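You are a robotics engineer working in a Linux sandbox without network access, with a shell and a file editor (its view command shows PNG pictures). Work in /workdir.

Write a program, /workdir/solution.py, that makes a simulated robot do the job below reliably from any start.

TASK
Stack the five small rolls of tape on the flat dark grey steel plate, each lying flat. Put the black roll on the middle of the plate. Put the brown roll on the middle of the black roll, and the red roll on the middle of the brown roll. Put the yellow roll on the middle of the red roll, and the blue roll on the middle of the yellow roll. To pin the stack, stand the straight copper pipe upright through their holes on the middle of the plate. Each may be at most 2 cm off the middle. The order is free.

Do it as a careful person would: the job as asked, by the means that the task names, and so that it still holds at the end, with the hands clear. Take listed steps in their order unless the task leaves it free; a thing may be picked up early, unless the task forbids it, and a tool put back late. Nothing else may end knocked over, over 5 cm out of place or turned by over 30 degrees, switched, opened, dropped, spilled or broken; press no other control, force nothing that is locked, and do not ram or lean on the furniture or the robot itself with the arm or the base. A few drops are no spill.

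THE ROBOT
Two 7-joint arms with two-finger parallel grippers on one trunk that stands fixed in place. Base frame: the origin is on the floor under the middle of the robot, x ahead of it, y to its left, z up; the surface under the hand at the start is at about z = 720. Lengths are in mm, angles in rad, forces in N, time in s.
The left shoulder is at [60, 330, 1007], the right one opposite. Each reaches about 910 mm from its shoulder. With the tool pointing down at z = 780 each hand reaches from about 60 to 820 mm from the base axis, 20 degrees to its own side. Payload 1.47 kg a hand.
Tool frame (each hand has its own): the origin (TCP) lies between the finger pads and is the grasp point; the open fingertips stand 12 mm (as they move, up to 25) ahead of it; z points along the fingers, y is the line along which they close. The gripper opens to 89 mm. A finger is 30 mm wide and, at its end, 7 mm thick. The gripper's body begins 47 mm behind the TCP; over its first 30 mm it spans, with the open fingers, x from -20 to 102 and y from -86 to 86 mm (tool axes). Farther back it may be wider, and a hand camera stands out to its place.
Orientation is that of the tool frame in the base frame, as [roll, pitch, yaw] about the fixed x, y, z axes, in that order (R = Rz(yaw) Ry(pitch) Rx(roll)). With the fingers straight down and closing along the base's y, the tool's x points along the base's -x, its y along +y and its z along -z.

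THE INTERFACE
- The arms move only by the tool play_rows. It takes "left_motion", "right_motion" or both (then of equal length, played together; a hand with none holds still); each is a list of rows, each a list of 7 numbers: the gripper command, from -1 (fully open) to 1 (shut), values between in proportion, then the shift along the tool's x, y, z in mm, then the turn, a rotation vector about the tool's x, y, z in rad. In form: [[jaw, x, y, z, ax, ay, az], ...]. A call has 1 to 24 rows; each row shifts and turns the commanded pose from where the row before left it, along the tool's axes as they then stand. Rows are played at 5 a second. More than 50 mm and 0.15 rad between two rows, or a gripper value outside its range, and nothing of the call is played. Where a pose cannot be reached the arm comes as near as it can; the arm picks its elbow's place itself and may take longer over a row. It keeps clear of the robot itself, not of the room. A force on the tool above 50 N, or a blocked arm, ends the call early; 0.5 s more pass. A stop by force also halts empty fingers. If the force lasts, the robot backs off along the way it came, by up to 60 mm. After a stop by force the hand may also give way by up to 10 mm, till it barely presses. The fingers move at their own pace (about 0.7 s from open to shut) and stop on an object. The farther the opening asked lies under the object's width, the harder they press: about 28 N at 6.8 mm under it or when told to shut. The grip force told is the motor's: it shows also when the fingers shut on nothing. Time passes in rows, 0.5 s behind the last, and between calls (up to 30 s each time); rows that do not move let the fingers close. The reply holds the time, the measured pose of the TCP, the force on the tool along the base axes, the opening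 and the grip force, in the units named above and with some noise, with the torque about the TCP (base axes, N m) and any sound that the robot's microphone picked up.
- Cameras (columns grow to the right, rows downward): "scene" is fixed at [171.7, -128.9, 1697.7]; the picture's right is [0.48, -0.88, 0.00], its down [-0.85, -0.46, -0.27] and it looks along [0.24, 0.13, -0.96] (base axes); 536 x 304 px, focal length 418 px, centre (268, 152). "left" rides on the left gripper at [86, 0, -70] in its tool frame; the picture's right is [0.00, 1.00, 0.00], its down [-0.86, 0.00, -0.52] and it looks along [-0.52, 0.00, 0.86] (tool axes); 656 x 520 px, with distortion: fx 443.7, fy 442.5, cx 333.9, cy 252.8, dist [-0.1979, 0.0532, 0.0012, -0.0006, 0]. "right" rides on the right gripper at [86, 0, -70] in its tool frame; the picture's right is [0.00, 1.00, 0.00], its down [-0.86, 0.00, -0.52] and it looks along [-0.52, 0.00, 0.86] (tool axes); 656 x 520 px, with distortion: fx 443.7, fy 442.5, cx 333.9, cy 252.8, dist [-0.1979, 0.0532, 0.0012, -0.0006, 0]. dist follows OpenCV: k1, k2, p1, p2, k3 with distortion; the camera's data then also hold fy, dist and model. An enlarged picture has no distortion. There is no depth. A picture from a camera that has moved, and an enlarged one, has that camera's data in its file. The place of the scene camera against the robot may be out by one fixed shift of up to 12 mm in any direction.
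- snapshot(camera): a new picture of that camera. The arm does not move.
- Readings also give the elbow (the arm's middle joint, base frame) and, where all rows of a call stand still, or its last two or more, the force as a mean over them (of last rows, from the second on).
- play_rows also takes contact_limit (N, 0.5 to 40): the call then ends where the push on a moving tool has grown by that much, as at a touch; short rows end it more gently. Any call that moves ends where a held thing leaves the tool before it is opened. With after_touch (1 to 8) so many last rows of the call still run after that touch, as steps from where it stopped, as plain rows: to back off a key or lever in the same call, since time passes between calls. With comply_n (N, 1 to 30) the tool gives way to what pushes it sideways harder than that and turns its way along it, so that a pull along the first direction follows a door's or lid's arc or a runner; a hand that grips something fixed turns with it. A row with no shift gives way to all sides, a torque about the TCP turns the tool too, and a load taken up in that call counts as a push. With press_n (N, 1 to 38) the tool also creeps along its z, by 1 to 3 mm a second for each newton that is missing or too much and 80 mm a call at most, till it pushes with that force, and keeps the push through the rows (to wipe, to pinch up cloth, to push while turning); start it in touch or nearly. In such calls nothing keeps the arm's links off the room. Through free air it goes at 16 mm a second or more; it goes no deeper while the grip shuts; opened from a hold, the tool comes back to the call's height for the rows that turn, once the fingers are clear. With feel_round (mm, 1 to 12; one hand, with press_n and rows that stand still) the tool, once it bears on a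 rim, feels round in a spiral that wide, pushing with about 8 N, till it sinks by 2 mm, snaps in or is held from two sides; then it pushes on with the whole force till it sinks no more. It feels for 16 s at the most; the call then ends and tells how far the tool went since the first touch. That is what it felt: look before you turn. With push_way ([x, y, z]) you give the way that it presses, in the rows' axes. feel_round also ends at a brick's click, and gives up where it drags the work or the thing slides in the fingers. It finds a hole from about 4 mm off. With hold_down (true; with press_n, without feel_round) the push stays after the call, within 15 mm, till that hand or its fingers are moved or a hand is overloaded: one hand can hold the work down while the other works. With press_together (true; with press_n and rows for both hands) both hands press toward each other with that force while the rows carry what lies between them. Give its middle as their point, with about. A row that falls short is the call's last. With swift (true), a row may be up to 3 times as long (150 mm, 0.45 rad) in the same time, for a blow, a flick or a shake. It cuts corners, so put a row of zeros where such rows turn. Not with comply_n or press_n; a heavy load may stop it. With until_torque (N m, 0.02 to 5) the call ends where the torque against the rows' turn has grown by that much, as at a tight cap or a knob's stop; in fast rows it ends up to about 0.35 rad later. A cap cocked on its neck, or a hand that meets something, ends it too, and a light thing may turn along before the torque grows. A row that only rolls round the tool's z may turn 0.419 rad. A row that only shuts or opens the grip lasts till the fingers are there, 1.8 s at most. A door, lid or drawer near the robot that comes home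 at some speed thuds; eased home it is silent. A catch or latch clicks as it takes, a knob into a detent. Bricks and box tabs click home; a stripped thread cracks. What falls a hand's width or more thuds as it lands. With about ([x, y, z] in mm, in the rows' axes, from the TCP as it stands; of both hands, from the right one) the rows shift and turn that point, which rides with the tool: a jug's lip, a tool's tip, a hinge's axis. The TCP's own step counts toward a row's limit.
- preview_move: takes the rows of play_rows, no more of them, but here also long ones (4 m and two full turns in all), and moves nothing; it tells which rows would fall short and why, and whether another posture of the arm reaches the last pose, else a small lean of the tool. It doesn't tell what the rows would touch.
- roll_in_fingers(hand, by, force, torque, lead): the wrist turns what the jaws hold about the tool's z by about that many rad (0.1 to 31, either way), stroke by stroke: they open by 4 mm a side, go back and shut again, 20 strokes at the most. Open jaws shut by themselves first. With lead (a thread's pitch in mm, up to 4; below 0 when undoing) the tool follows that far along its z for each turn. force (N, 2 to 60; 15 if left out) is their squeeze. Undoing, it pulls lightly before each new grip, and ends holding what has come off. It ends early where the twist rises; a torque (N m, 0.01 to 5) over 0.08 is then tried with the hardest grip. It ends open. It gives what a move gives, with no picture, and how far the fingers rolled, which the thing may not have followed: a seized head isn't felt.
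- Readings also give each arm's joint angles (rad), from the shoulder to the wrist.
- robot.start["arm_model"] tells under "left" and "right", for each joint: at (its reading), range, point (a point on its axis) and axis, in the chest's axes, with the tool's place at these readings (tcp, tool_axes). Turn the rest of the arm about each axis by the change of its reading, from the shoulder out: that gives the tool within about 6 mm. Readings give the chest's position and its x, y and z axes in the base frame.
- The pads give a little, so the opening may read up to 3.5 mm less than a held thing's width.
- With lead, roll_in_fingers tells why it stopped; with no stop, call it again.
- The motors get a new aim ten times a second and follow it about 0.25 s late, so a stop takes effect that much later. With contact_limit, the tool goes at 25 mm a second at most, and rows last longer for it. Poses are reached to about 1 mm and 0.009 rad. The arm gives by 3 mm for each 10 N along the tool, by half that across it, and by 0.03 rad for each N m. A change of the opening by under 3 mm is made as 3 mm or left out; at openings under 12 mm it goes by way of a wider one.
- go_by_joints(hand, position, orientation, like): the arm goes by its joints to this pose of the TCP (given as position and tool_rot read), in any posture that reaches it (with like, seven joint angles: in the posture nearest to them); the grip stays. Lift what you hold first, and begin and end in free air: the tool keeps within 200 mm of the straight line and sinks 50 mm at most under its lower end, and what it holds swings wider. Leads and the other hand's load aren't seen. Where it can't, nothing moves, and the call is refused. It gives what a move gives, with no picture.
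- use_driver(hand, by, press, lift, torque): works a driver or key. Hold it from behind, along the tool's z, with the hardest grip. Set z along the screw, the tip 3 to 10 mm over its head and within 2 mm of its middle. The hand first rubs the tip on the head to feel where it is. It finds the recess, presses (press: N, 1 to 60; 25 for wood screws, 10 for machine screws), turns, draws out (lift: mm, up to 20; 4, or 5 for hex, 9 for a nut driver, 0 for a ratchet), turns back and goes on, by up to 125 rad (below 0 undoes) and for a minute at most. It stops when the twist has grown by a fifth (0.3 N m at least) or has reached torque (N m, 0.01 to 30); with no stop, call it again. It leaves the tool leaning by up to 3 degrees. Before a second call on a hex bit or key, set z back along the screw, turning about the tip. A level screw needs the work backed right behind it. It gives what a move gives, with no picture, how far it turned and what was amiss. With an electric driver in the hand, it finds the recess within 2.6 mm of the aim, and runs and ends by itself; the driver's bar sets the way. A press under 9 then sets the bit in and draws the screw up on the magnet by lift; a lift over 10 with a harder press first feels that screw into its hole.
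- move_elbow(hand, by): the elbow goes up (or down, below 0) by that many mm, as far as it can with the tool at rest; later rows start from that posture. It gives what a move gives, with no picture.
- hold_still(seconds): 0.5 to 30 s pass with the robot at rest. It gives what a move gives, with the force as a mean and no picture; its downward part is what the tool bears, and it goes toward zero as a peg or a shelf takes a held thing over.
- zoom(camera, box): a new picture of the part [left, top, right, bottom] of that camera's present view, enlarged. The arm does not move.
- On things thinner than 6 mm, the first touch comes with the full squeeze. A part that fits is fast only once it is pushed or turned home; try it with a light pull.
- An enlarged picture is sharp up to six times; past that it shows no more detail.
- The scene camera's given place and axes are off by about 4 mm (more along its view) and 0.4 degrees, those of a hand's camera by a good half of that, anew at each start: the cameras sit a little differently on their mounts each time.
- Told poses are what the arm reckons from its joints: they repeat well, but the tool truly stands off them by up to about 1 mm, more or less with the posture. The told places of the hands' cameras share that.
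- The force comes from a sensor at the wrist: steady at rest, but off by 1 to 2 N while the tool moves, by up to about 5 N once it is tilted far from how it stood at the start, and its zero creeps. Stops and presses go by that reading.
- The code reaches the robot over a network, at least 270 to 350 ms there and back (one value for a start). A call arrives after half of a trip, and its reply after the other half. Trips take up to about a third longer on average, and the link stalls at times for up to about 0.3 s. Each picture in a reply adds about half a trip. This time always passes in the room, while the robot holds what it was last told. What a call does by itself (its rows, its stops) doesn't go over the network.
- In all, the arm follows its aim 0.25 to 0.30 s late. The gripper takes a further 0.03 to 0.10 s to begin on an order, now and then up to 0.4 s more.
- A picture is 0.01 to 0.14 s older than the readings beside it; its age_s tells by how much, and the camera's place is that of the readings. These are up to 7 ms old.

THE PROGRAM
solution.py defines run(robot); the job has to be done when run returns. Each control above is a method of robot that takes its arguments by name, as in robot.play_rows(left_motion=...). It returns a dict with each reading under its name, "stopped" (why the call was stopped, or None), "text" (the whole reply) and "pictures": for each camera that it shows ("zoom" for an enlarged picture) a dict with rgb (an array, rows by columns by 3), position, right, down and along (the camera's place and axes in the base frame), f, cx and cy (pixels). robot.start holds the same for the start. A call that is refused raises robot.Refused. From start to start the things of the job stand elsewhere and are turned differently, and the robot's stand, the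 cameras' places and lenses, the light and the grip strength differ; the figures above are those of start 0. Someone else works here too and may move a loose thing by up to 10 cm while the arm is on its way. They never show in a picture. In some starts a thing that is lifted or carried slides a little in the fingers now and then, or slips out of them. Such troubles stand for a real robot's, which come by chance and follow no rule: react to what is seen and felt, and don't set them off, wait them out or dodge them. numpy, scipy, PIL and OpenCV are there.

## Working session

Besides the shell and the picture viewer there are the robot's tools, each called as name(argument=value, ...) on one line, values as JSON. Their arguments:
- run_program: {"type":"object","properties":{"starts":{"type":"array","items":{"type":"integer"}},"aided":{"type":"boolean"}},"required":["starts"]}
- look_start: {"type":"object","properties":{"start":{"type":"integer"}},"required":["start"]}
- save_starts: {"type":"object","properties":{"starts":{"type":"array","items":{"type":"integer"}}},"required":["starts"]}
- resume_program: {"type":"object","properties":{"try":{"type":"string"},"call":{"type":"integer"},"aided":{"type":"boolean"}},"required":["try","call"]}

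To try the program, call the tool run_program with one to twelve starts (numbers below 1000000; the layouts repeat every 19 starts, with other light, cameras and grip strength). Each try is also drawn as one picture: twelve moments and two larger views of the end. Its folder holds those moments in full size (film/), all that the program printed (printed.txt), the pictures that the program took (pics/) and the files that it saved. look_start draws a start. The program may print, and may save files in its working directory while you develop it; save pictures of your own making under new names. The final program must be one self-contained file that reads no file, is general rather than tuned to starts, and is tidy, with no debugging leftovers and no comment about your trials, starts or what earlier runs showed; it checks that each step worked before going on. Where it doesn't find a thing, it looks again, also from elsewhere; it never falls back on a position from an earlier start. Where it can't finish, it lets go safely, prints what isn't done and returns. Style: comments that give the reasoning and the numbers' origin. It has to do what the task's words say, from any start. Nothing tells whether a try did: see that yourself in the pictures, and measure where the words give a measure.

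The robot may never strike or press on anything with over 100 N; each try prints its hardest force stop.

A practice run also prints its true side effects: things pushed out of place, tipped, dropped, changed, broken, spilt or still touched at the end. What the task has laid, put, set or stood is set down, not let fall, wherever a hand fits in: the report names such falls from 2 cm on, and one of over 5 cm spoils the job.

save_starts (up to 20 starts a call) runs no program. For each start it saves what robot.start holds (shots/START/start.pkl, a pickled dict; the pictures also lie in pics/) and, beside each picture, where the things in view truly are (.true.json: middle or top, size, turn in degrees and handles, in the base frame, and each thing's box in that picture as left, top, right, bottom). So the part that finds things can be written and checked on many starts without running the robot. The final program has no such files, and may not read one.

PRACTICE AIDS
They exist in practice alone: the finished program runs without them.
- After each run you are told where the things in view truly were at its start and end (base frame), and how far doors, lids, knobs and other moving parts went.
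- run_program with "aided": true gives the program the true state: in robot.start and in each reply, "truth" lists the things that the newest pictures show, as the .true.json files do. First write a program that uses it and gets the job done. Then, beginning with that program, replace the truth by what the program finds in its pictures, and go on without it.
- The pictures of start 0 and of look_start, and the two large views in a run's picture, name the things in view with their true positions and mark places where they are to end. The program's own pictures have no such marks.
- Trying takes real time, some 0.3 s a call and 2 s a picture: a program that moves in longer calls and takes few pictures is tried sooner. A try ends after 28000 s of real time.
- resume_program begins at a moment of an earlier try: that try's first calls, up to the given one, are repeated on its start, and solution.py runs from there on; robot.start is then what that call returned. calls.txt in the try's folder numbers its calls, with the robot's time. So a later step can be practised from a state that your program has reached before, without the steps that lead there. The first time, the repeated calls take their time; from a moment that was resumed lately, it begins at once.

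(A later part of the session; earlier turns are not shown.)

```bash
cd /workdir; cat src/0_head.py src/a_cam.py src/b_map.py
```

```text
"""Stack five rolls of tape on the steel plate and pin them with the copper pipe.

Both hand cameras first survey the bench from above. Those pictures give the places of the things,
the cameras' own mounting errors and a height map of the clutter, against which every grasp and
every path is checked. Each roll is looked at again just before it is taken, measured in the
fingers, set down by touch and measured once more. The pipe goes in last: one hand takes it by an
end and turns it upright while the other hand's camera lines it up with the hole from the side.
After any setback the program puts down what it holds, surveys again and goes on from what it sees.

Lengths are in mm and angles in rad, in the base frame unless said otherwise.
"""
import itertools

import cv2
import numpy as np
from scipy import ndimage
from scipy.optimize import least_squares
from scipy.spatial import cKDTree
from scipy.spatial.transform import Rotation as Rot

HANDS = ("left", "right")
ORDER = ("black", "brown", "red", "yellow", "blue")
UP = np.array([0.0, 0.0, 1.0])

# The bench top's height, and the sizes of the things of the job.
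TABLE = 720.0
ROLL_RADIUS, ROLL_HEIGHT = 29.0, 18.2
CORE_RADIUS = 17.8  # outer edge of a roll's white core, whose wall is 2 mm thick
PLATE_SIZE, PLATE_HEIGHT = np.array([140.0, 120.0]), 12.0
PLATE_HOLES = np.array([58.0, 48.0])  # screw holes, from the plate's middle
PIPE_RADIUS, PIPE_LENGTH = 11.0, 120.0

# The tapes' hues, as log(red / green) and log(blue / green).
HUES = {"black": (0.05, -0.03), "brown": (0.47, -0.25), "red": (1.1, -0.1),
        "yellow": (0.17, -1.45), "blue": (-0.42, 0.58)}

# The hand camera in tool axes; its columns are the picture's right, its down and its view.
CAMERA_AT = np.array([86.0, 0.0, -70.0])
CAMERA_AXES = np.array([[0.0, -0.8563, -0.5165], [1.0, 0.0, 0.0], [0.0, -0.5165, 0.8563]])
LOOK_DOWN = np.radians(31)  # the tool's lean at which that camera looks straight down
FULL_OPENING = 89.0
ROLL_OPENING, PIPE_OPENING = 75.0, 42.0  # 8 to 10 mm to spare on either side


class Setback(Exception):
    """A step didn't work, or the bench isn't as it was believed to be."""


# ---------------------------------------------------------------------------------------- geometry

def unit(vector):
    return np.asarray(vector, float) / np.linalg.norm(vector)


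def heading(angle):
    return np.array([np.cos(angle), np.sin(angle), 0.0])


def bearing(vector):
    return float(np.arctan2(vector[1], vector[0]))


def wrap(angle):
    return (angle + np.pi) % (2 * np.pi) - np.pi


def level(vector):
    return np.array([vector[0], vector[1], 0.0])


def apart(one, other):
    """Distance as seen from above."""
    return float(np.hypot(one[0] - other[0], one[1] - other[1]))


def gap(points, others):
    return float(np.linalg.norm(points[:, None] - others, axis=2).min())


def angle_between(one, other):
    return float(np.arctan2(np.linalg.norm(np.cross(one, other)), one @ other))


def turn_onto(vector, goal):
    """The smallest rotation that brings one unit vector onto another."""
    return Rot.align_vectors([goal], [vector])[0].as_matrix()


def across(axis):
    """Two unit vectors square to an axis and to each other."""
    first = unit(np.cross([0.0, 1.0, 0.0] if abs(axis[1]) < 0.9 else [1.0, 0.0, 0.0], axis))
    return first, np.cross(axis, first)


def upper_side(way):
    """The unit vector square to a sloping line that points most nearly up."""
    return unit(UP - way[2] * way)


def circle_points(centre, axis, radii, count):
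    """Points on circles round an axis, indexed by angle and by radius."""
    first, second = across(axis)
    angles = np.arange(count) * 2 * np.pi / count
    spokes = np.cos(angles)[:, None] * first + np.sin(angles)[:, None] * second
    return centre + spokes[:, None] * np.asarray(radii, float)[None, :, None]


def rod_points(start, end, radius, step=8.0):
    """Points on the skin of a cylinder."""
    ring = circle_points(np.zeros(3), unit(end - start), [radius], int(2 * np.pi * radius / step) + 4)[:, 0]
    return (np.linspace(start, end, int(np.linalg.norm(end - start) / step) + 2)[:, None] + ring).reshape(-1, 3)


def box_points(low, high, step=7.0):
    """Points on the skin of a box."""
    grid = np.stack(np.meshgrid(*[np.linspace(a, b, int((b - a) / step) + 2) for a, b in zip(low, high)]), -1)
    grid = grid.reshape(-1, 3)
    return grid[(np.isclose(grid, low) | np.isclose(grid, high)).any(1)]


def tool_axes(azimuth, lean):
    """Fingers down with the camera's side toward azimuth, then tipped by lean toward that side.

    The fingers close along a level line at any lean, so leaning gains reach without tilting
    what they take."""
    z = heading(azimuth) * np.sin(lean) - UP * np.cos(lean)
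    x = heading(azimuth) * np.cos(lean) + UP * np.sin(lean)
    return np.column_stack([x, np.cross(z, x), z])


def azimuth_of(axes):
    return bearing(np.cross(UP, axes[:, 1]))


def tip_reach(width):
    """How far the fingertips stand ahead of the TCP; the linkage carries them forward as it shuts."""
    return float(np.interp(width, [0, 22, 40, 58, 71, 80, 89], [24.5, 25, 24, 21.3, 18.3, 15.5, 12]))


def pad_drop(width, lean):
    """How far the lowest corner of the 30 mm wide pads hangs under the TCP."""
    return tip_reach(width) * np.cos(lean) + 15 * abs(np.sin(lean))


def finger_boxes(width):
    """Boxes (low corner, high corner) in tool axes round the pads, the fingers and their links."""
    tip, half = tip_reach(width), width / 2
    parts = [((-15, half, tip - 40), (15, half + 8, tip)),
             ((-8, half, tip - 40), (8, half + 14, tip - 9)),
             ((-14, half - 1, tip - 52), (14, half + 17, tip - 38)),
             ((-14, min(half, 12 + half / 2), -48), (14, half + 15, tip - 45)),
             ((-8, half + 8, tip - 85), (8, half / 1.2 + 50, tip - 52))]
    boxes = []
    for low, high in parts:
        boxes.append((np.array(low, float), np.array(high, float)))
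        boxes.append((np.array([low[0], -high[1], low[2]], float), np.array([high[0], -low[1], high[2]], float)))
    return boxes


def hand_points(width):
    """The hand's skin in tool axes, as measured in pictures that one hand took of the other."""
    boxes = finger_boxes(width) + [((-24, -52, -80), (34, 52, -47)), ((-38, -52, -150), (38, 52, -80)),
                                   ((-57, -35, -118), (-30, 35, -78))]
    camera = box_points((-15, -14, -27), (15, 14, 0)) @ CAMERA_AXES.T + CAMERA_AT
    stalk = rod_points(np.array([38.0, 0, -118]), np.array([86.0, 0, -88]), 7)
    wrist = rod_points(np.array([0.0, 0, -150]), np.array([0.0, 0, -280]), 48, 14)
    return np.concatenate([box_points(low, high) for low, high in boxes] + [camera, stalk, wrist])
# ---------------------------------------------------------------------------------------- pictures

class View:
    """One picture with its camera: projects base-frame points to pixels and back."""

    def __init__(self, picture, hand=None):
        self.rgb = np.ascontiguousarray(picture["rgb"][:, :, :3])
        self.hand = hand
        self.told_position = np.array(picture["position"], float)
        axes = np.column_stack([picture["right"], picture["down"], picture["along"]])
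        self.told_axes = Rot.from_matrix(axes).as_matrix()
        self.position, self.axes = self.told_position, self.told_axes
        self.told_focal = np.array([picture["f"], picture.get("fy", picture["f"])], float)
        self.focal, self.bloom = self.told_focal, 0.0
        # The told centre counts from the picture's corner, OpenCV from the first pixel's middle.
        self.centre = np.array([picture["cx"], picture["cy"]], float) - 0.5
        self.dist = np.array(picture.get("dist", np.zeros(5)), float)
        self.image = self.rgb.astype(np.float32)
        self.free = np.ones(self.rgb.shape[:2], np.uint8)

    def correct(self, error):
        """Apply the camera's errors: shift (mm) and turn (rad) in its own axes, the share by which
        its focal length is off, and by how many pixels a white edge blooms outward."""
        self.position = self.told_position + self.told_axes @ error[:3]
        self.axes = self.told_axes @ Rot.from_rotvec(error[3:6]).as_matrix()
        self.focal, self.bloom = self.told_focal * (1 + error[6]), error[7]

    def pixels(self, local):
        """Pixels of points given in the camera's axes; far off the picture for those behind it."""
        depth = np.maximum(local[..., 2], 1e-3)
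        x, y = np.clip(local[..., 0] / depth, -3, 3), np.clip(local[..., 1] / depth, -3, 3)
        k1, k2, p1, p2, k3 = self.dist
        r2 = x * x + y * y
        gain = 1 + r2 * (k1 + r2 * (k2 + r2 * k3))
        gain = np.where(r2 > 1.6, 2.0, gain)  # beyond the corners the lens model may fold back
        u = x * gain + 2 * p1 * x * y + p2 * (r2 + 2 * x * x)
        v = y * gain + p1 * (r2 + 2 * y * y) + 2 * p2 * x * y
        return np.stack([u, v], -1) * self.focal + self.centre

    def project(self, points):
        return self.pixels((np.asarray(points, float) - self.position) @ self.axes)

    def local_rays(self, pixels):
        """Rays through these pixels, in the camera's axes."""
        matrix = np.array([[self.focal[0], 0, self.centre[0]], [0, self.focal[1], self.centre[1]], [0, 0, 1]])
        flat = cv2.undistortPointsIter(np.asarray(pixels, float).reshape(-1, 1, 2), matrix, self.dist, None, None,
                                       (cv2.TERM_CRITERIA_COUNT, 20, 0))[:, 0]
        return np.column_stack([flat, np.ones(len(flat))])

    def sample(self, pixels):
        """Colours at a 2-D array of pixels, and whether each shows the room (not a finger)."""
        where = np.ascontiguousarray(pixels, np.float32)
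        colours = cv2.remap(self.image, where, None, cv2.INTER_LINEAR, borderMode=cv2.BORDER_REPLICATE)
        return colours, cv2.remap(self.free, where, None, cv2.INTER_NEAREST) > 0

    def mask_fingers(self, width):
        """Blank out the hand's own fingers and their links at this opening."""
        for low, high in finger_boxes(width):
            corners = np.array(list(itertools.product(*zip(low - 2, high + 2))))
            edges = np.concatenate([np.linspace(a, b, 6) for a in corners for b in corners])
            outline = self.pixels((edges - CAMERA_AT) @ CAMERA_AXES)
            cv2.fillConvexPoly(self.free, cv2.convexHull(np.clip(outline, -2000, 2000).astype(np.int32)), 0)


class Calibration:
    """Each hand camera's errors, from rolls that were seen from several sides and distances."""

    # What is to be expected of the errors: shift, turn, focal length and bloom.
    SPREAD = np.array([2.5, 2.5, 2.5, 0.005, 0.005, 0.005, 0.01, 0.5])

    def __init__(self):
        self.error = {hand: np.zeros(8) for hand in HANDS}
        self.sightings = []

    def add(self, ring, mark, z):
        """Note a sight of a ring at height z. Sights with the same mark are of the same, unmoved roll."""
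        view = ring["view"]
        rim = view.project(circle_points(ring["centre"], ring["axis"], [ring["radius"]], 4)[:, 0])
        rays = view.local_rays(rim)
        rays[:, :2] *= view.focal / view.told_focal
        self.sightings.append((HANDS.index(view.hand), mark, z, view.told_position, view.told_axes, rays,
                               view.told_focal[0]))

    def solve(self):
        if not self.sightings:
            return
        side, marks, z, position, axes, rays, focal = (np.array(column) for column in zip(*self.sightings))
        marks = np.unique(marks, return_inverse=True)[1]

        def misfit(scaled):
            error = (scaled.reshape(2, 8) * self.SPREAD)[side]
            eye = position + np.einsum("nij,nj->ni", axes, error[:, :3])
            local = rays.copy()
            local[..., :2] /= 1 + error[:, 6, None, None]
            way = np.einsum("nij,nkj->nki", axes @ Rot.from_rotvec(error[:, 3:6]).as_matrix(), local)
            rim = eye[:, None] + way * ((z - eye[:, 2])[:, None] / way[..., 2])[..., None]
            centre = rim.mean(1)
            pixel = np.linalg.norm(centre - eye, axis=1) / focal
            size = np.linalg.norm(rim - centre[:, None], axis=2).mean(1) - CORE_RADIUS - error[:, 7] * pixel
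            off = [(c - (np.bincount(marks, c) / np.bincount(marks))[marks]) for c in centre[:, :2].T]
            # The told poses scatter by about 0.4 mm, an edge's place by a fifth of a pixel.
            return np.concatenate([off[0] / 0.4, off[1] / 0.4, size / (0.05 + 0.2 * pixel), scaled])

        start = np.concatenate([self.error[hand] / self.SPREAD for hand in HANDS])
        fit = least_squares(misfit, start, loss="soft_l1", f_scale=2.0)
        self.error = dict(zip(HANDS, fit.x.reshape(2, 8) * self.SPREAD))
# ------------------------------------------------------------------------------- what is in the way

def sweep_depths(reference, others):
    """Points on the surfaces that a view shows, by plane-sweep stereo with its neighbours."""
    rows, columns, focal = 176, 232, 140.0  # about 3 mm a pixel on the bench: enough for clearances
    v, u = np.mgrid[:rows, :columns]
    local = np.stack([(u - columns / 2) / focal, (v - rows / 2) / focal, np.ones(u.shape)], -1)
    rays = local @ reference.axes.T
    # Even steps of inverse distance are even steps of parallax. Seen from the survey's height, the
    # planes run from the floor to over the tallest can.
    depths = 1 / np.linspace(1 / 1130, 1 / 135, 84)

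    def prepared(view):
        # The logarithm makes dark wood and white bottles count alike.
        logs = np.log(cv2.GaussianBlur(view.image, (0, 0), 1.3) + 12)
        return np.dstack([logs, cv2.erode(view.free, np.ones((7, 7), np.uint8)).astype(np.float32)])

    def warp(image, pixels):
        out = cv2.remap(image, pixels.astype(np.float32), None, cv2.INTER_LINEAR)
        return out[..., :3], out[..., 3] > 0.99

    def detail(logs):
        grey = logs.mean(2)
        fine = grey - cv2.blur(grey, (5, 5))
        return fine, cv2.blur(fine * fine, (5, 5))

    base, seen = warp(prepared(reference), reference.pixels(local))
    base_fine, base_power = detail(base)
    cost = np.zeros((len(others), rows, columns, len(depths)), np.float32)
    for i, other in enumerate(others):
        image = prepared(other)
        for k, depth in enumerate(depths):
            colours, valid = warp(image, other.project(reference.position + rays * depth))
            fine, power = detail(colours)
            # The added floor keeps grain in blank patches from counting as texture.
            unlike = cv2.blur((fine - base_fine) ** 2, (5, 5)) / (power + base_power + 0.0006)
            off_colour = np.minimum(np.abs(colours - base).mean(2) / 0.35, 1)
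            valid = cv2.erode(valid.astype(np.uint8), np.ones((3, 3), np.uint8)) > 0
            cost[i, :, :, k] = np.where(valid, np.minimum(unlike, 1) + off_colour, np.nan)
    known = np.isfinite(cost)
    count = known.sum(0)
    # Half the mean and half the best neighbour: one neighbour may have the point hidden.
    volume = 0.5 * np.where(known, cost, 0).sum(0) / np.maximum(count, 1) + 0.5 * np.where(known, cost, 2).min(0)
    volume = np.where(count > 0, volume, 0.6).astype(np.float32)
    volume[~seen] = 0

    total = np.zeros_like(volume)
    for costs, sums in ((volume, total), (volume.transpose(1, 0, 2), total.transpose(1, 0, 2))):
        for order in (range(len(costs)), range(len(costs) - 1, -1, -1)):
            path = np.zeros_like(costs[0])
            for i in order:  # semi-global matching: small steps in depth are cheap, jumps dear
                best = np.minimum(path, 2.5)
                best[:, 1:] = np.minimum(best[:, 1:], path[:, :-1] + 0.25)
                best[:, :-1] = np.minimum(best[:, :-1], path[:, 1:] + 0.25)
                path = costs[i] + best
                path -= path.min(1, keepdims=True)
                sums[i] += path
    index = np.clip(total.argmin(2), 1, len(depths) - 2)
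    before, at, after = (np.take_along_axis(total, index[..., None] + d, 2)[..., 0] for d in (-1, 0, 1))
    fraction = np.clip(0.5 * (before - after) / np.maximum(before + after - 2 * at, 1e-6), -0.5, 0.5)
    depth = np.interp(index + fraction, np.arange(len(depths)), depths)
    good = seen & (np.take_along_axis(count, index[..., None], 2)[..., 0] > 0)
    return dict(view=reference, focal=focal, good=good, depth=depth,
                points=reference.position + rays * depth[..., None])


def compare_depth(sweep, points):
    """For each point: whether this sweep confirms it, and whether it sees clean through it."""
    view, (rows, columns) = sweep["view"], sweep["good"].shape
    local = (points - view.position) @ view.axes
    u = np.round(local[:, 0] / local[:, 2] * sweep["focal"] + columns / 2).astype(int)
    v = np.round(local[:, 1] / local[:, 2] * sweep["focal"] + rows / 2).astype(int)
    inside = (u >= 0) & (u < columns) & (v >= 0) & (v < rows)
    u, v = np.clip(u, 0, columns - 1), np.clip(v, 0, rows - 1)
    inside &= sweep["good"][v, u]
    depth = local[:, 2]
    slack = 3 + depth * depth / 20000  # about one plane of the sweep
    nearest = ndimage.minimum_filter(np.where(sweep["good"], sweep["depth"], 0), 3)
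    return inside & (np.abs(sweep["depth"][v, u] - depth) < slack), inside & (nearest[v, u] > depth + 2 * slack)


def confirmed_points(sweeps, floor):
    """The points over a floor that another sweep confirms, and that no more sweeps see through than confirm."""
    kept = []
    for sweep in sweeps:
        points = sweep["points"][sweep["good"]]
        points = points[points[:, 2] > floor]
        agree, through = np.sum([compare_depth(other, points) for other in sweeps if other is not sweep], 0)
        kept.append(points[(agree >= 1) & (agree >= through)])
    return np.concatenate(kept)


CELL = 4.0
GRID = np.stack(np.meshgrid(np.arange(0, 1120, CELL), np.arange(-800, 800, CELL), indexing="ij"), -1)
LOW = TABLE + 22  # the stereo can't tell anything lower than this from the bench top
HIGH = TABLE + 270  # nothing that stands on the bench reaches higher
OWN_SPACE = 340.0  # up to this x the arms themselves stand, so what isn't seen there is air


def cells(points):
    index = np.floor((points[..., :2] - GRID[0, 0]) / CELL + 0.5).astype(int)
    return np.clip(index[..., 0], 0, GRID.shape[0] - 1), np.clip(index[..., 1], 0, GRID.shape[1] - 1)


def height_map(sweeps):
    """The height of the clutter in every grid cell; 0 where there is none."""
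    points = confirmed_points(sweeps, TABLE - 30)
    i, j = cells(points)
    order = np.lexsort((-points[:, 2], i * GRID.shape[1] + j))
    i, j, z = i[order], j[order], points[order, 2]
    # A cell takes its second highest point, and no more than five cells near it reach,
    # so that lone mismatches don't count.
    twice = (i[1:] == i[:-1]) & (j[1:] == j[:-1])
    height = np.zeros(GRID.shape[:2])
    np.maximum.at(height, (i[1:][twice], j[1:][twice]), z[1:][twice])
    height = np.minimum(height, ndimage.rank_filter(height, -5, size=5))

    # A tall thing may go on behind itself, and anything may stand where the sweeps found nothing.
    # There, everything counts as filled up to the lowest height that some sweep saw clean through.
    doubtful = (height > TABLE + 60) | ((height == 0) & (GRID[..., 0] > OWN_SPACE))
    places = GRID[doubtful]
    clear = np.full(len(places), HIGH)
    for z in np.arange(HIGH - 15, TABLE, -15):
        column = np.column_stack([places, np.full(len(places), z)])
        clear[np.any([compare_depth(sweep, column)[1] for sweep in sweeps], 0)] = z
    filled = height.copy()
    filled[doubtful] = np.maximum(height[doubtful], clear - 35)  # less the slack of seeing through
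    # Slivers of doubt, as along the bench's edge, are too thin to hide a thing.
    height = np.maximum(height, ndimage.grey_opening(filled, size=7))
    return np.where(height > LOW, height, 0)


def ceiling_map(sweeps):
    """How high the robot may go in every grid cell, under what hangs on the wall behind the bench."""
    points = confirmed_points(sweeps, HIGH + 30)
    crowd = cKDTree(points).query_ball_point(points, 12.0, return_length=True)
    points = points[crowd >= 12]  # a surface this near gives some fifty points in such a ball
    ceiling = np.full(GRID.shape[:2], np.inf)
    np.minimum.at(ceiling, cells(points), points[:, 2])
    # What hangs hides all behind it. The margin of 24 mm is twice the stereo's error at that distance.
    return ndimage.minimum_filter(np.minimum.accumulate(ceiling), 2 * int(24 / CELL) + 1) - 24


class Obstacles:
    """A height map grown by several margins, to tell how near a set of points comes to anything."""

    MARGINS = (0, 3, 6, 10, 15, 22)

    def __init__(self, height):
        self.grown = []
        for margin in self.MARGINS:
            span = int(np.ceil(margin / CELL))
            out = np.hypot(*np.mgrid[-span:span + 1, -span:span + 1]) * CELL
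            ball = np.sqrt(np.maximum(margin ** 2 - out ** 2, 0))
            self.grown.append(ndimage.grey_dilation(height, footprint=out <= margin + 1, structure=ball))

    def clearance(self, points):
        """The widest margin that the points keep; below 0, how deep they reach into something."""
        where = cells(points)
        for margin, grown in zip(self.MARGINS[::-1], self.grown[::-1]):
            depth = (grown[where] - points[:, 2]).max()
            if depth <= 0:
                return margin
        return -depth

    def lift_needed(self, points):
        """By how much the points must rise (or may sink) to pass over everything with the widest margin."""
        return float((np.maximum(self.grown[-1][cells(points)], LOW + 15) - points[:, 2]).max())
```

```bash
cd /workdir; cat src/c_find.py
```

```text
# -------------------------------------------------------------------------------- finding the things

def log_colours(colours):
    return np.log(np.asarray(colours, np.float32) + 6)


def chroma(colours):
    """log(red / green) and log(blue / green): the same in light and shade."""
    logs = log_colours(colours)
    return np.stack([logs[..., 0] - logs[..., 1], logs[..., 2] - logs[..., 1]], -1)


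def moved(image, offset):
    """The image read at each cell plus an offset (rows, columns)."""
    move = np.float32([[1, 0, -offset[1]], [0, 1, -offset[0]]])
    return cv2.warpAffine(image, move, image.shape[1::-1], flags=cv2.INTER_NEAREST)


def top_view(view, z, middle, half, step):
    """The picture redrawn to scale on the level plane at z: colours, validity and each cell's place."""
    offsets = np.arange(-half, half + step / 2, step)
    places = np.stack(np.meshgrid(middle[0] + offsets, middle[1] + offsets, [z], indexing="ij"), -1)[:, :, 0]
    colours, valid = view.sample(view.project(places))
    return colours, valid, places


def footprint(view, z):
    """Where the view's axis meets the plane at z."""
    return view.position + view.axes[:, 2] * (z - view.position[2]) / min(view.axes[2, 2], -0.3)


def peaks(score, floor, spacing, most):
    i, j = np.nonzero((score > floor) & (score == ndimage.maximum_filter(score, spacing)))
    return [(i[k], j[k]) for k in np.argsort(-score[i, j])[:most]]


def steepest(rise, positions):
    """Sub-step place and size of the highest value in each row."""
    index = np.clip(rise.argmax(1), 1, rise.shape[1] - 2)
    before, at, after = (rise[np.arange(len(rise)), index + d] for d in (-1, 0, 1))
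    shift = np.clip(0.5 * (before - after) / np.minimum(before + after - 2 * at, -1e-9), -1, 1)
    return np.interp(index + shift, np.arange(len(positions)), positions), at


def core_edge(view, centre, axis, reach):
    """Pixels along the outer edge of a roll's white core, searched within reach (mm) of the guess."""
    pixel = np.linalg.norm(centre - view.position) / view.focal[0]
    radii = CORE_RADIUS + np.arange(-reach - 1.5, reach + 1.6, 0.15)
    pixels = view.project(circle_points(centre, axis, radii, 72))
    colours, valid = view.sample(pixels)
    # The core is the only part that is bright in all three channels, whatever the tape's colour.
    white = colours.min(2)
    fall = -ndimage.gaussian_filter1d(white, max(0.3, 0.5 * pixel) / 0.15, axis=1, order=1, mode="nearest")
    radius, strength = steepest(fall[:, 10:-10], radii[10:-10])
    good = valid.all(1) & (strength > max(0.3 * np.percentile(strength, 70), 0.3))
    spokes = circle_points(np.zeros(3), axis, [1.0], 72)[:, 0]
    return view.project(centre + spokes * radius[:, None])[good]


def ring_radii(view, rays, centre, axis):
    """How far from the ring's axis each ray meets the ring's plane."""
    rays = rays @ view.axes.T
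    hits = view.position + rays * (((centre - view.position) @ axis) / (rays @ axis))[:, None]
    return np.linalg.norm(hits - centre, axis=1)


def fit_ring(view, centre, axis=UP, reach=4.0, free=False):
    """Fit a roll's upper face near a guess: in the guess's plane, or with free height and tilt.

    Returns None unless much of the core's edge is seen on one circle, with plain tape round it."""
    centre, axis = np.array(centre, float), unit(axis)
    pixel = np.linalg.norm(centre - view.position) / view.focal[0]
    true_radius = CORE_RADIUS + view.bloom * pixel
    for window in (reach, min(reach, 2.5), 1.5):
        edge = core_edge(view, centre, axis, window)
        if len(edge) < 24:
            return None
        rays = view.local_rays(edge)
        first, second = across(axis)

        def shape(x):
            middle = centre + x[0] * first + x[1] * second
            if free:
                return middle + x[2] * axis, unit(axis + (x[3] * first + x[4] * second) / CORE_RADIUS), true_radius
            return middle, axis, true_radius + x[2]

        def misfit(x):
            middle, normal, radius = shape(x)
            return np.append(ring_radii(view, rays, middle, normal) - radius, 0.02 * x[2:])

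        fit = least_squares(misfit, np.zeros(5 if free else 3), loss="cauchy", f_scale=window / 6)
        centre, axis, radius = shape(fit.x)
    support = np.sum(np.abs(fit.fun[:len(rays)]) < 0.25 + 0.4 * pixel) / 72
    radii = np.array([CORE_RADIUS - 0.9, 21, 23, 25]) * radius / true_radius
    colours, valid = view.sample(view.project(circle_points(centre, axis, radii, 72)))
    colours = colours[valid.all(1)]
    if support < 0.4 or len(colours) < 24:
        return None
    core, tape = np.median(colours[:, 0], 0), np.median(colours[:, 1:], (0, 1))
    mottle = np.median(np.abs(chroma(colours[:, 1:]) - chroma(tape)).mean(2))
    colour = min(HUES, key=lambda name: np.linalg.norm(chroma(tape) - HUES[name]))
    # Brass fittings show a bright rim too, but a yellow one; white things have no darker tape round it.
    white_core = chroma(core)[1] > (-0.6 if colour == "yellow" else -0.4)
    darker = (log_colours(core) - log_colours(tape)).max() > (0.65 if colour == "black" else 0.4)
    if mottle > 0.16 or not white_core or not darker or np.linalg.norm(chroma(tape) - HUES[colour]) > 0.7:
        return None
    return dict(view=view, rays=rays, centre=centre, axis=axis, radius=radius, excess=radius - true_radius,
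                support=support, colour=colour)


def find_rings(view, z, middle=None, half=330.0):
    """Rolls lying flat with their upper face near height z, anywhere in the view or near middle."""
    step = 1.25
    colours, valid, places = top_view(view, z, footprint(view, z) if middle is None else middle, half, step)
    white = np.log(cv2.GaussianBlur(colours, (0, 0), 0.7).min(2) + 10)
    bright = cv2.dilate(white, np.ones((3, 3), np.uint8))
    # Count the directions in which a white core lies just inside darker tape.
    votes = np.zeros(white.shape, np.float32)
    for angle in np.arange(24) * np.pi / 12:
        way = heading(angle) / step
        tape = np.maximum(moved(white, 21.5 * way), moved(white, 25 * way))
        contrast = np.clip((moved(bright, (CORE_RADIUS - 1) * way) - tape) / 0.4, -0.5, 1)
        votes += contrast * moved(valid.astype(np.float32), 25 * way) / 24
    rings = [fit_ring(view, places[peak]) for peak in peaks(cv2.GaussianBlur(votes, (0, 0), 1), 0.42, 21, 14)]
    return [ring for ring in rings if ring and abs(ring["excess"]) < 1.8]


def triangulate(rings):
    """The point where the lines of sight to these rings come nearest to each other."""
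    eyes = np.array([ring["view"].position for ring in rings])
    ways = np.array([unit(ring["centre"] - ring["view"].position) for ring in rings])
    square = np.eye(3) - ways[:, :, None] * ways[:, None, :]
    return np.linalg.solve(square.sum(0), np.einsum("nij,nj->i", square, eyes))


def common_axis(rings, axis):
    """The axis, near a guess, round which the edges seen in all these views make the truest circles."""
    first, second = across(axis)

    def misfit(x):
        normal = unit(axis + x[0] * first + x[1] * second)
        radii = [ring_radii(ring["view"], ring["rays"], ring["centre"], normal) for ring in rings]
        return np.append(np.concatenate([radius - np.median(radius) for radius in radii]), x)

    x = least_squares(misfit, np.zeros(2), loss="cauchy", f_scale=0.3).x
    return unit(axis + x[0] * first + x[1] * second)


def oval_rings(view):
    """Rolls at any slant: white ovals of about a core's length, each tried as both circles that it may be."""
    white = cv2.GaussianBlur(view.image, (0, 0), 0.6).min(2) * view.free
    rings = []
    for threshold in np.geomspace(25, 200, 12):
        for outline in cv2.findContours(np.uint8(white > threshold), cv2.RETR_LIST, cv2.CHAIN_APPROX_NONE)[0]:
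            if not 60 < len(outline) < 400:
                continue
            rays = view.local_rays(cv2.convexHull(outline)[:, 0]) @ view.axes.T
            sight = unit(rays.max(0) + rays.min(0))
            plane = np.array(across(sight))
            shape = cv2.moments(np.float32(1000 * rays @ plane.T / (rays @ sight)[:, None]))
            if shape["m00"] < 100:
                continue
            spread, ways = np.linalg.eigh([[shape["mu20"], shape["mu11"]], [shape["mu11"], shape["mu02"]]])
            short, long = 2 * np.sqrt(spread / shape["m00"])
            middle = sight + np.array([shape["m10"], shape["m01"]]) / shape["m00"] / 1000 @ plane
            centre = view.position + middle * CORE_RADIUS * 1000 / long
            # An oval fills pi times its two half axes; a cornered shape of the same spread fills less.
            if (shape["m00"] > 0.99 * np.pi * short * long and short > 0.3 * long and -30 < centre[2] - TABLE < 130
                    and all(np.linalg.norm(view.project(centre) - view.project(ring["centre"])) > 5 for ring in rings)):
                for sign in (1, -1):
                    axis = sign * np.sqrt(1 - (short / long) ** 2) * ways[:, 0] @ plane - short / long * sight
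                    rings += filter(None, [fit_ring(view, centre, axis, 3.0, free=True)])
    return rings


def find_leaning(views, colours):
    """For those of these colours that show: the middle of a face of that roll, and the face's normal."""
    guesses, found = [ring for view in views if colours for ring in oval_rings(view)], {}
    for colour in colours:
        best = 1.5  # the support of two good views at least
        sights = [ring for ring in guesses if ring["colour"] == colour]
        for guess in sorted(sights, key=lambda ring: -ring["support"])[:8]:
            # Of the two circles that an oval may be, only the true one is the same from everywhere.
            rings = [ring for ring in sights if angle_between(ring["axis"], guess["axis"]) < 0.4
                     and np.linalg.norm(ring["centre"] - guess["centre"]) < 25]
            if len({id(ring["view"]) for ring in rings}) < 2:
                continue
            centre, axis = triangulate(rings), common_axis(rings, guess["axis"])
            facing = [view for view in views if unit(view.position - centre) @ axis > 0.3]
            rings = [ring for ring in (fit_ring(view, centre, axis, 3.0) for view in facing)
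                     if ring and ring["colour"] == colour and abs(ring["excess"]) < 1.0]
            support = sum(ring["support"] for ring in rings)
            if support > best:
                best, found[colour] = support, (triangulate(rings), common_axis(rings, axis))
    return found


def rings_in_stereo(views, heights):
    """Rolls that at least two views of one station agree on in place, colour and size."""
    found = []
    for z in heights:
        rings = [ring for view in views for ring in find_rings(view, z)]
        while rings:
            first = rings[0]
            same = [ring["colour"] == first["colour"] and apart(ring["centre"], first["centre"]) < 12 for ring in rings]
            group = list({id(ring["view"]): ring for ring in itertools.compress(rings, same)}.values())
            rings = [ring for ring, taken in zip(rings, same) if not taken]
            # Folds of a rag and the foot of a bottle can pass for half a ring, but not for most of one.
            if len(group) < 2 or max(ring["support"] for ring in group) < 0.7:
                continue
            centre = triangulate(group)
            eye = group[0]["view"].position[2]
            radius = np.mean([ring["radius"] for ring in group]) * (eye - centre[2]) / (eye - z)
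            if (abs(centre[2] - z) < 35 and abs(radius - CORE_RADIUS - 0.3) < 0.9
                    and all(apart(centre, other["centre"]) > 12 for other in found)):
                found.append(dict(centre=centre, colour=first["colour"], rings=group))
    return found


def strongest_cluster(finds, radius, weight):
    """The finds that lie together where they weigh most."""
    groups = [[other for other in finds if apart(other["centre"], find["centre"]) < radius] for find in finds]
    return max(groups, key=lambda group: sum(map(weight, group)), default=[])


def plate_holes(turn):
    axes = np.array([heading(turn), heading(turn + np.pi / 2)])
    return (np.array([(1, 1), (1, -1), (-1, -1), (-1, 1)]) * PLATE_HOLES) @ axes


def dark_dots(colours, valid, step):
    """0 to 1: how much darker each cell is than everything just outside a screw hole's size."""
    grey = log_colours(cv2.GaussianBlur(colours, (0, 0), 1.5 / step)).mean(2)
    around = np.min([moved(grey, 7.5 / step * heading(angle)) for angle in np.arange(8) * np.pi / 4], 0)
    return (np.clip((around - grey) / 0.45, 0, 1) * valid).astype(np.float32), grey


def find_plate(view, middle=None, half=300.0):
    """The plate, known by a dark screw hole in each corner of a grey face: middle, turn and score."""
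    step = 1.5
    z = TABLE + PLATE_HEIGHT
    colours, valid, places = top_view(view, z, footprint(view, z) if middle is None else middle, half, step)
    dots, grey = dark_dots(colours, valid, step)
    # The widened dots forgive the steps in the turn; the sharp ones still mark the best place.
    dots = 0.75 * cv2.dilate(dots, np.ones((3, 3), np.uint8)) + 0.25 * cv2.GaussianBlur(dots, (0, 0), 1)
    tint = chroma(cv2.GaussianBlur(colours, (0, 0), 2.0))
    steel = np.clip((0.5 - np.abs(tint[..., 0] - tint[..., 1])) / 0.2, 0, 1) * valid
    best = None
    for turn in np.radians(np.arange(0, 180, 2.0)):
        holes = plate_holes(turn)
        score = sum(moved(dots, hole / step) for hole in holes)
        peak = np.unravel_index(score.argmax(), score.shape)
        if score[peak] <= (best["score"] if best else 2.3):
            continue
        # Print and the gaps in a coil of cable make dark dots too, but not on one even, grey face.
        border = np.linspace(holes, np.roll(holes, 1, 0), 7)[1:-1].reshape(-1, 3)
        i, j = np.clip(np.round(peak + border[:, :2] / step).astype(int), 0, len(grey) - 1).T
        if steel[i, j].mean() > 0.5 and np.median(np.abs(grey[i, j] - np.median(grey[i, j]))) < 0.2:
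            best = dict(centre=places[peak], turn=turn, score=float(score[peak]))
    return best


def plate_in_place(view, plate):
    """Whether two or more of the plate's holes show where they were; a near view can't hold all four."""
    colours, valid, places = top_view(view, plate["centre"][2], plate["centre"], 100, 1.5)
    dots = dark_dots(colours, valid, 1.5)[0]
    return sum(dots[np.linalg.norm(places - plate["centre"] - hole, axis=2) < 5].max() > 0.6
               for hole in plate_holes(plate["turn"])) >= 2


def copper_likeness(colours):
    """0 for wood, steel, brass and red things, up to 1 for copper, whose red is about twice its green."""
    red, blue = np.moveaxis(chroma(colours), -1, 0)
    return (np.clip((red - 0.3) / 0.2, 0, 1) * np.clip((1.15 - red) / 0.2, 0, 1)
            * np.clip((-blue - 0.25) / 0.2, 0, 1) * np.clip((blue + 0.5 + 1.2 * red) / 0.2, 0, 1)).astype(np.float32)


def pipe_candidates(view, middle=None, half=330.0):
    """Lying pipes: copper-coloured bars of the pipe's size with something else all round them."""
    step = 2.0
    z = TABLE + PIPE_RADIUS
    colours, valid, places = top_view(view, z, footprint(view, z) if middle is None else middle, half, step)
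    colours = cv2.GaussianBlur(colours, (0, 0), 0.7)
    tint = chroma(colours)
    # Warm light on the wood must not pass for copper, so the bar is judged against its surroundings.
    warmth = np.clip(tint[..., 0] - tint[..., 1], 0, 1.3) * valid
    copper = copper_likeness(colours) * valid
    a, b = np.mgrid[-40:41, -40:41] * step
    scores, turns = [], np.radians(np.arange(0, 180, 6.0))
    for turn in turns:
        along, aside = a * np.cos(turn) + b * np.sin(turn), b * np.cos(turn) - a * np.sin(turn)

        def mean(image, where):
            return cv2.filter2D(image.astype(np.float32), -1, (where / where.sum()).astype(np.float32),
                                borderType=cv2.BORDER_CONSTANT)

        thirds = [(np.abs(along - at) < 17) & (np.abs(aside) < 9) for at in (-39, 0, 39)]
        flanks = [(np.abs(along) < 55) & (np.abs(aside - at) < 4) for at in (-19, 19)]
        contrast = np.min([mean(warmth, part) for part in thirds], 0) - np.max([mean(warmth, f) for f in flanks], 0)
        scores.append(np.minimum(contrast, mean(copper, thirds[0] | thirds[1] | thirds[2])))
    best, which = np.max(scores, 0), np.argmax(scores, 0)
    return [dict(centre=places[peak], axis=heading(turns[which[peak]]), score=float(best[peak]))
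            for peak in peaks(best, 0.15, 31, 3)]


def pipe_picture(view, centre, axis, along, aside):
    """The picture redrawn on the plane that holds the pipe's axis and faces the camera."""
    side = unit(np.cross(axis, centre - view.position))
    points = centre + along[:, None, None] * axis + aside[None, :, None] * side
    colours, valid = view.sample(view.project(points))
    # Hue counts more than brightness: shine runs along the pipe in streaks that mimic its edges.
    features = np.dstack([chroma(colours), 0.25 * log_colours(colours).mean(2)])
    return features, copper_likeness(colours) * valid, valid, side


def fit_pipe_sides(view, centre, axis, span=(-55.0, 55.0), reach=8.0):
    """Shift and turn a guessed pipe, across this view, onto its two outlines: centre and axis, or None.

    Only the part of the pipe within span (mm from its middle) is looked at."""
    step = 0.25
    along = np.arange(span[0], span[1], 1.5)
    aside = np.arange(-reach - 17, reach + 17, step)
    features, copper, valid, side = pipe_picture(view, centre, axis, along, aside)
    pixel = np.linalg.norm(centre - view.position) / view.focal[0]
    rise = ndimage.gaussian_filter1d(features, max(0.5, 0.8 * pixel) / step, axis=1, order=1) / step
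    warmer = rise[..., 0] - rise[..., 1]  # the hue gets warmer on entering the pipe
    # The square root lets a long faint outline outweigh a short strong edge behind the pipe.
    edges = [np.sqrt(np.maximum(np.linalg.norm(rise, axis=2) + 0.5 * sign * warmer, 0)) * valid for sign in (1, -1)]
    edges = [ndimage.gaussian_filter1d(edge, 0.4 / step, axis=1) for edge in edges]
    filled = ndimage.uniform_filter1d(copper, int(18 / step), axis=1)
    shifts = np.arange(-reach, reach + step, max(step, reach / 32))
    share = (along - span[0]) / (span[1] - span[0])
    lines = shifts[:, None, None] * (1 - share) + shifts[None, :, None] * share

    def on_lines(image, offset):
        return image[np.arange(len(along)), np.round((lines + offset - aside[0]) / step).astype(int)].mean(2)

    inside = on_lines(filled, 0)
    # The soldered sleeve round the pipe's middle is about 1 mm thicker all round.
    outline = np.max([np.sqrt(on_lines(edges[0], -half) * on_lines(edges[1], half))
                      for half in PIPE_RADIUS + np.array([-0.3, 0.1, 0.5, 0.9])], 0)
    i, j = np.unravel_index((outline * (0.5 + inside)).argmax(), inside.shape)
    if inside[i, j] < 0.3 or outline[i, j] < 1.25 * np.median(edges[0][valid]):
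        return None
    first, last = centre + span[0] * axis + shifts[i] * side, centre + span[1] * axis + shifts[j] * side
    axis = unit(last - first)
    return first - span[0] * axis, axis


def fit_pipe_end(view, centre, axis, reach=15.0):
    """How far along the axis the pipe's end (the one that the axis points to) lies from the guess."""
    step = 0.25
    along = PIPE_LENGTH / 2 + np.arange(-reach - 4, reach + 4, step)
    ray = unit(centre + axis * PIPE_LENGTH / 2 - view.position)
    slant = (ray @ axis) / np.linalg.norm(np.cross(ray, axis))
    profile = []
    for aside in np.linspace(-8, 8, 9):
        # The rim's nearer half shows as an arc that bulges or dips with the slant of the view.
        bulge = np.sqrt(PIPE_RADIUS ** 2 - aside ** 2) * slant
        features, _, valid, _ = pipe_picture(view, centre, axis, along + bulge, np.array([aside]))
        rise = ndimage.gaussian_filter1d(features[:, 0], 0.7 / step, axis=0, order=1) / step
        profile.append(np.sqrt(np.maximum(np.linalg.norm(rise, axis=1) - 0.5 * (rise[:, 0] - rise[:, 1]), 0))
                       * valid[:, 0])
    profile = np.mean(profile, 0)[16:-16]
    (place,), (strength,) = steepest(profile[None], along[16:-16])
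    return place - PIPE_LENGTH / 2 if strength > 1.6 * np.median(profile) + 0.02 else None


def meet_plane(view, centre, axis, point, normal):
    """Slide a fitted pipe along the lines of sight onto a plane that it is known to lie in."""
    ends = []
    for sign in (-1, 1):
        ray = centre + sign * axis * PIPE_LENGTH / 2 - view.position
        ends.append(view.position + ray * ((point - view.position) @ normal) / (ray @ normal))
    return (ends[0] + ends[1]) / 2, unit(ends[1] - ends[0])


def fit_lying_pipe(view, centre, axis):
    """Refine a pipe on the bench; it counts only with both outlines and two ends a pipe's length apart."""
    for reach in (10.0, 3.0):
        sides = fit_pipe_sides(view, centre, axis, reach=reach)
        if sides is None:
            return None
        centre, axis = meet_plane(view, *sides, centre, upper_side(axis))
        ahead, behind = (fit_pipe_end(view, centre, sign * axis, reach=reach * 1.5 + 3) for sign in (1, -1))
        if ahead is None or behind is None or abs(ahead + behind) > 7:
            return None
        centre = centre + axis * (ahead - behind) / 2
    return dict(view=view, centre=centre, axis=axis)


def pipe_ends(pipe):
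    return [pipe["centre"] + sign * pipe["axis"] * PIPE_LENGTH / 2 for sign in (-1, 1)]


def pipe_in_space(fits):
    """The pipe from its fits in several views, each made as if it lay on the bench top."""
    pipe = min(fits, key=lambda one: sum(apart(one["centre"], fit["centre"]) for fit in fits))
    fits = [dict(fit, axis=fit["axis"] * np.sign(fit["axis"] @ pipe["axis"])) for fit in fits
            if abs(fit["axis"] @ pipe["axis"]) > 0.95]
    if len(fits) < 3:  # these may all come from one station, which tells the height too poorly
        return pipe
    ends = [triangulate([dict(fit, centre=pipe_ends(fit)[k]) for fit in fits]) for k in (0, 1)]
    if max(ends[0][2], ends[1][2]) < TABLE + PIPE_RADIUS + PLATE_HEIGHT / 2:
        return pipe
    return dict(centre=(ends[0] + ends[1]) / 2, axis=unit(ends[1] - ends[0]))


def find_pipes(view, middle=None, half=330.0):
    fits = [fit_lying_pipe(view, found["centre"], found["axis"]) for found in pipe_candidates(view, middle, half)]
    return [fit for fit in fits if fit]


def pipe_stands_out(view, top):
    """Whether copper shows just over a full stack's hole, in a view from the side.

    The hand's shadow dulls it, so any warm hue counts: all else there is blue tape or white core."""
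    front = unit(level(view.position - top))
    aside, up = np.meshgrid(np.arange(-9, 10, 2.0), np.arange(6, 25, 3.0))
    points = top + 10 * front + aside[..., None] * np.cross(UP, front) + up[..., None] * UP
    colours, valid = view.sample(view.project(points))
    red, blue = np.moveaxis(chroma(colours), -1, 0)
    return bool(np.mean((red > 0.25) & (blue < -0.05) & valid) > 0.5)
```

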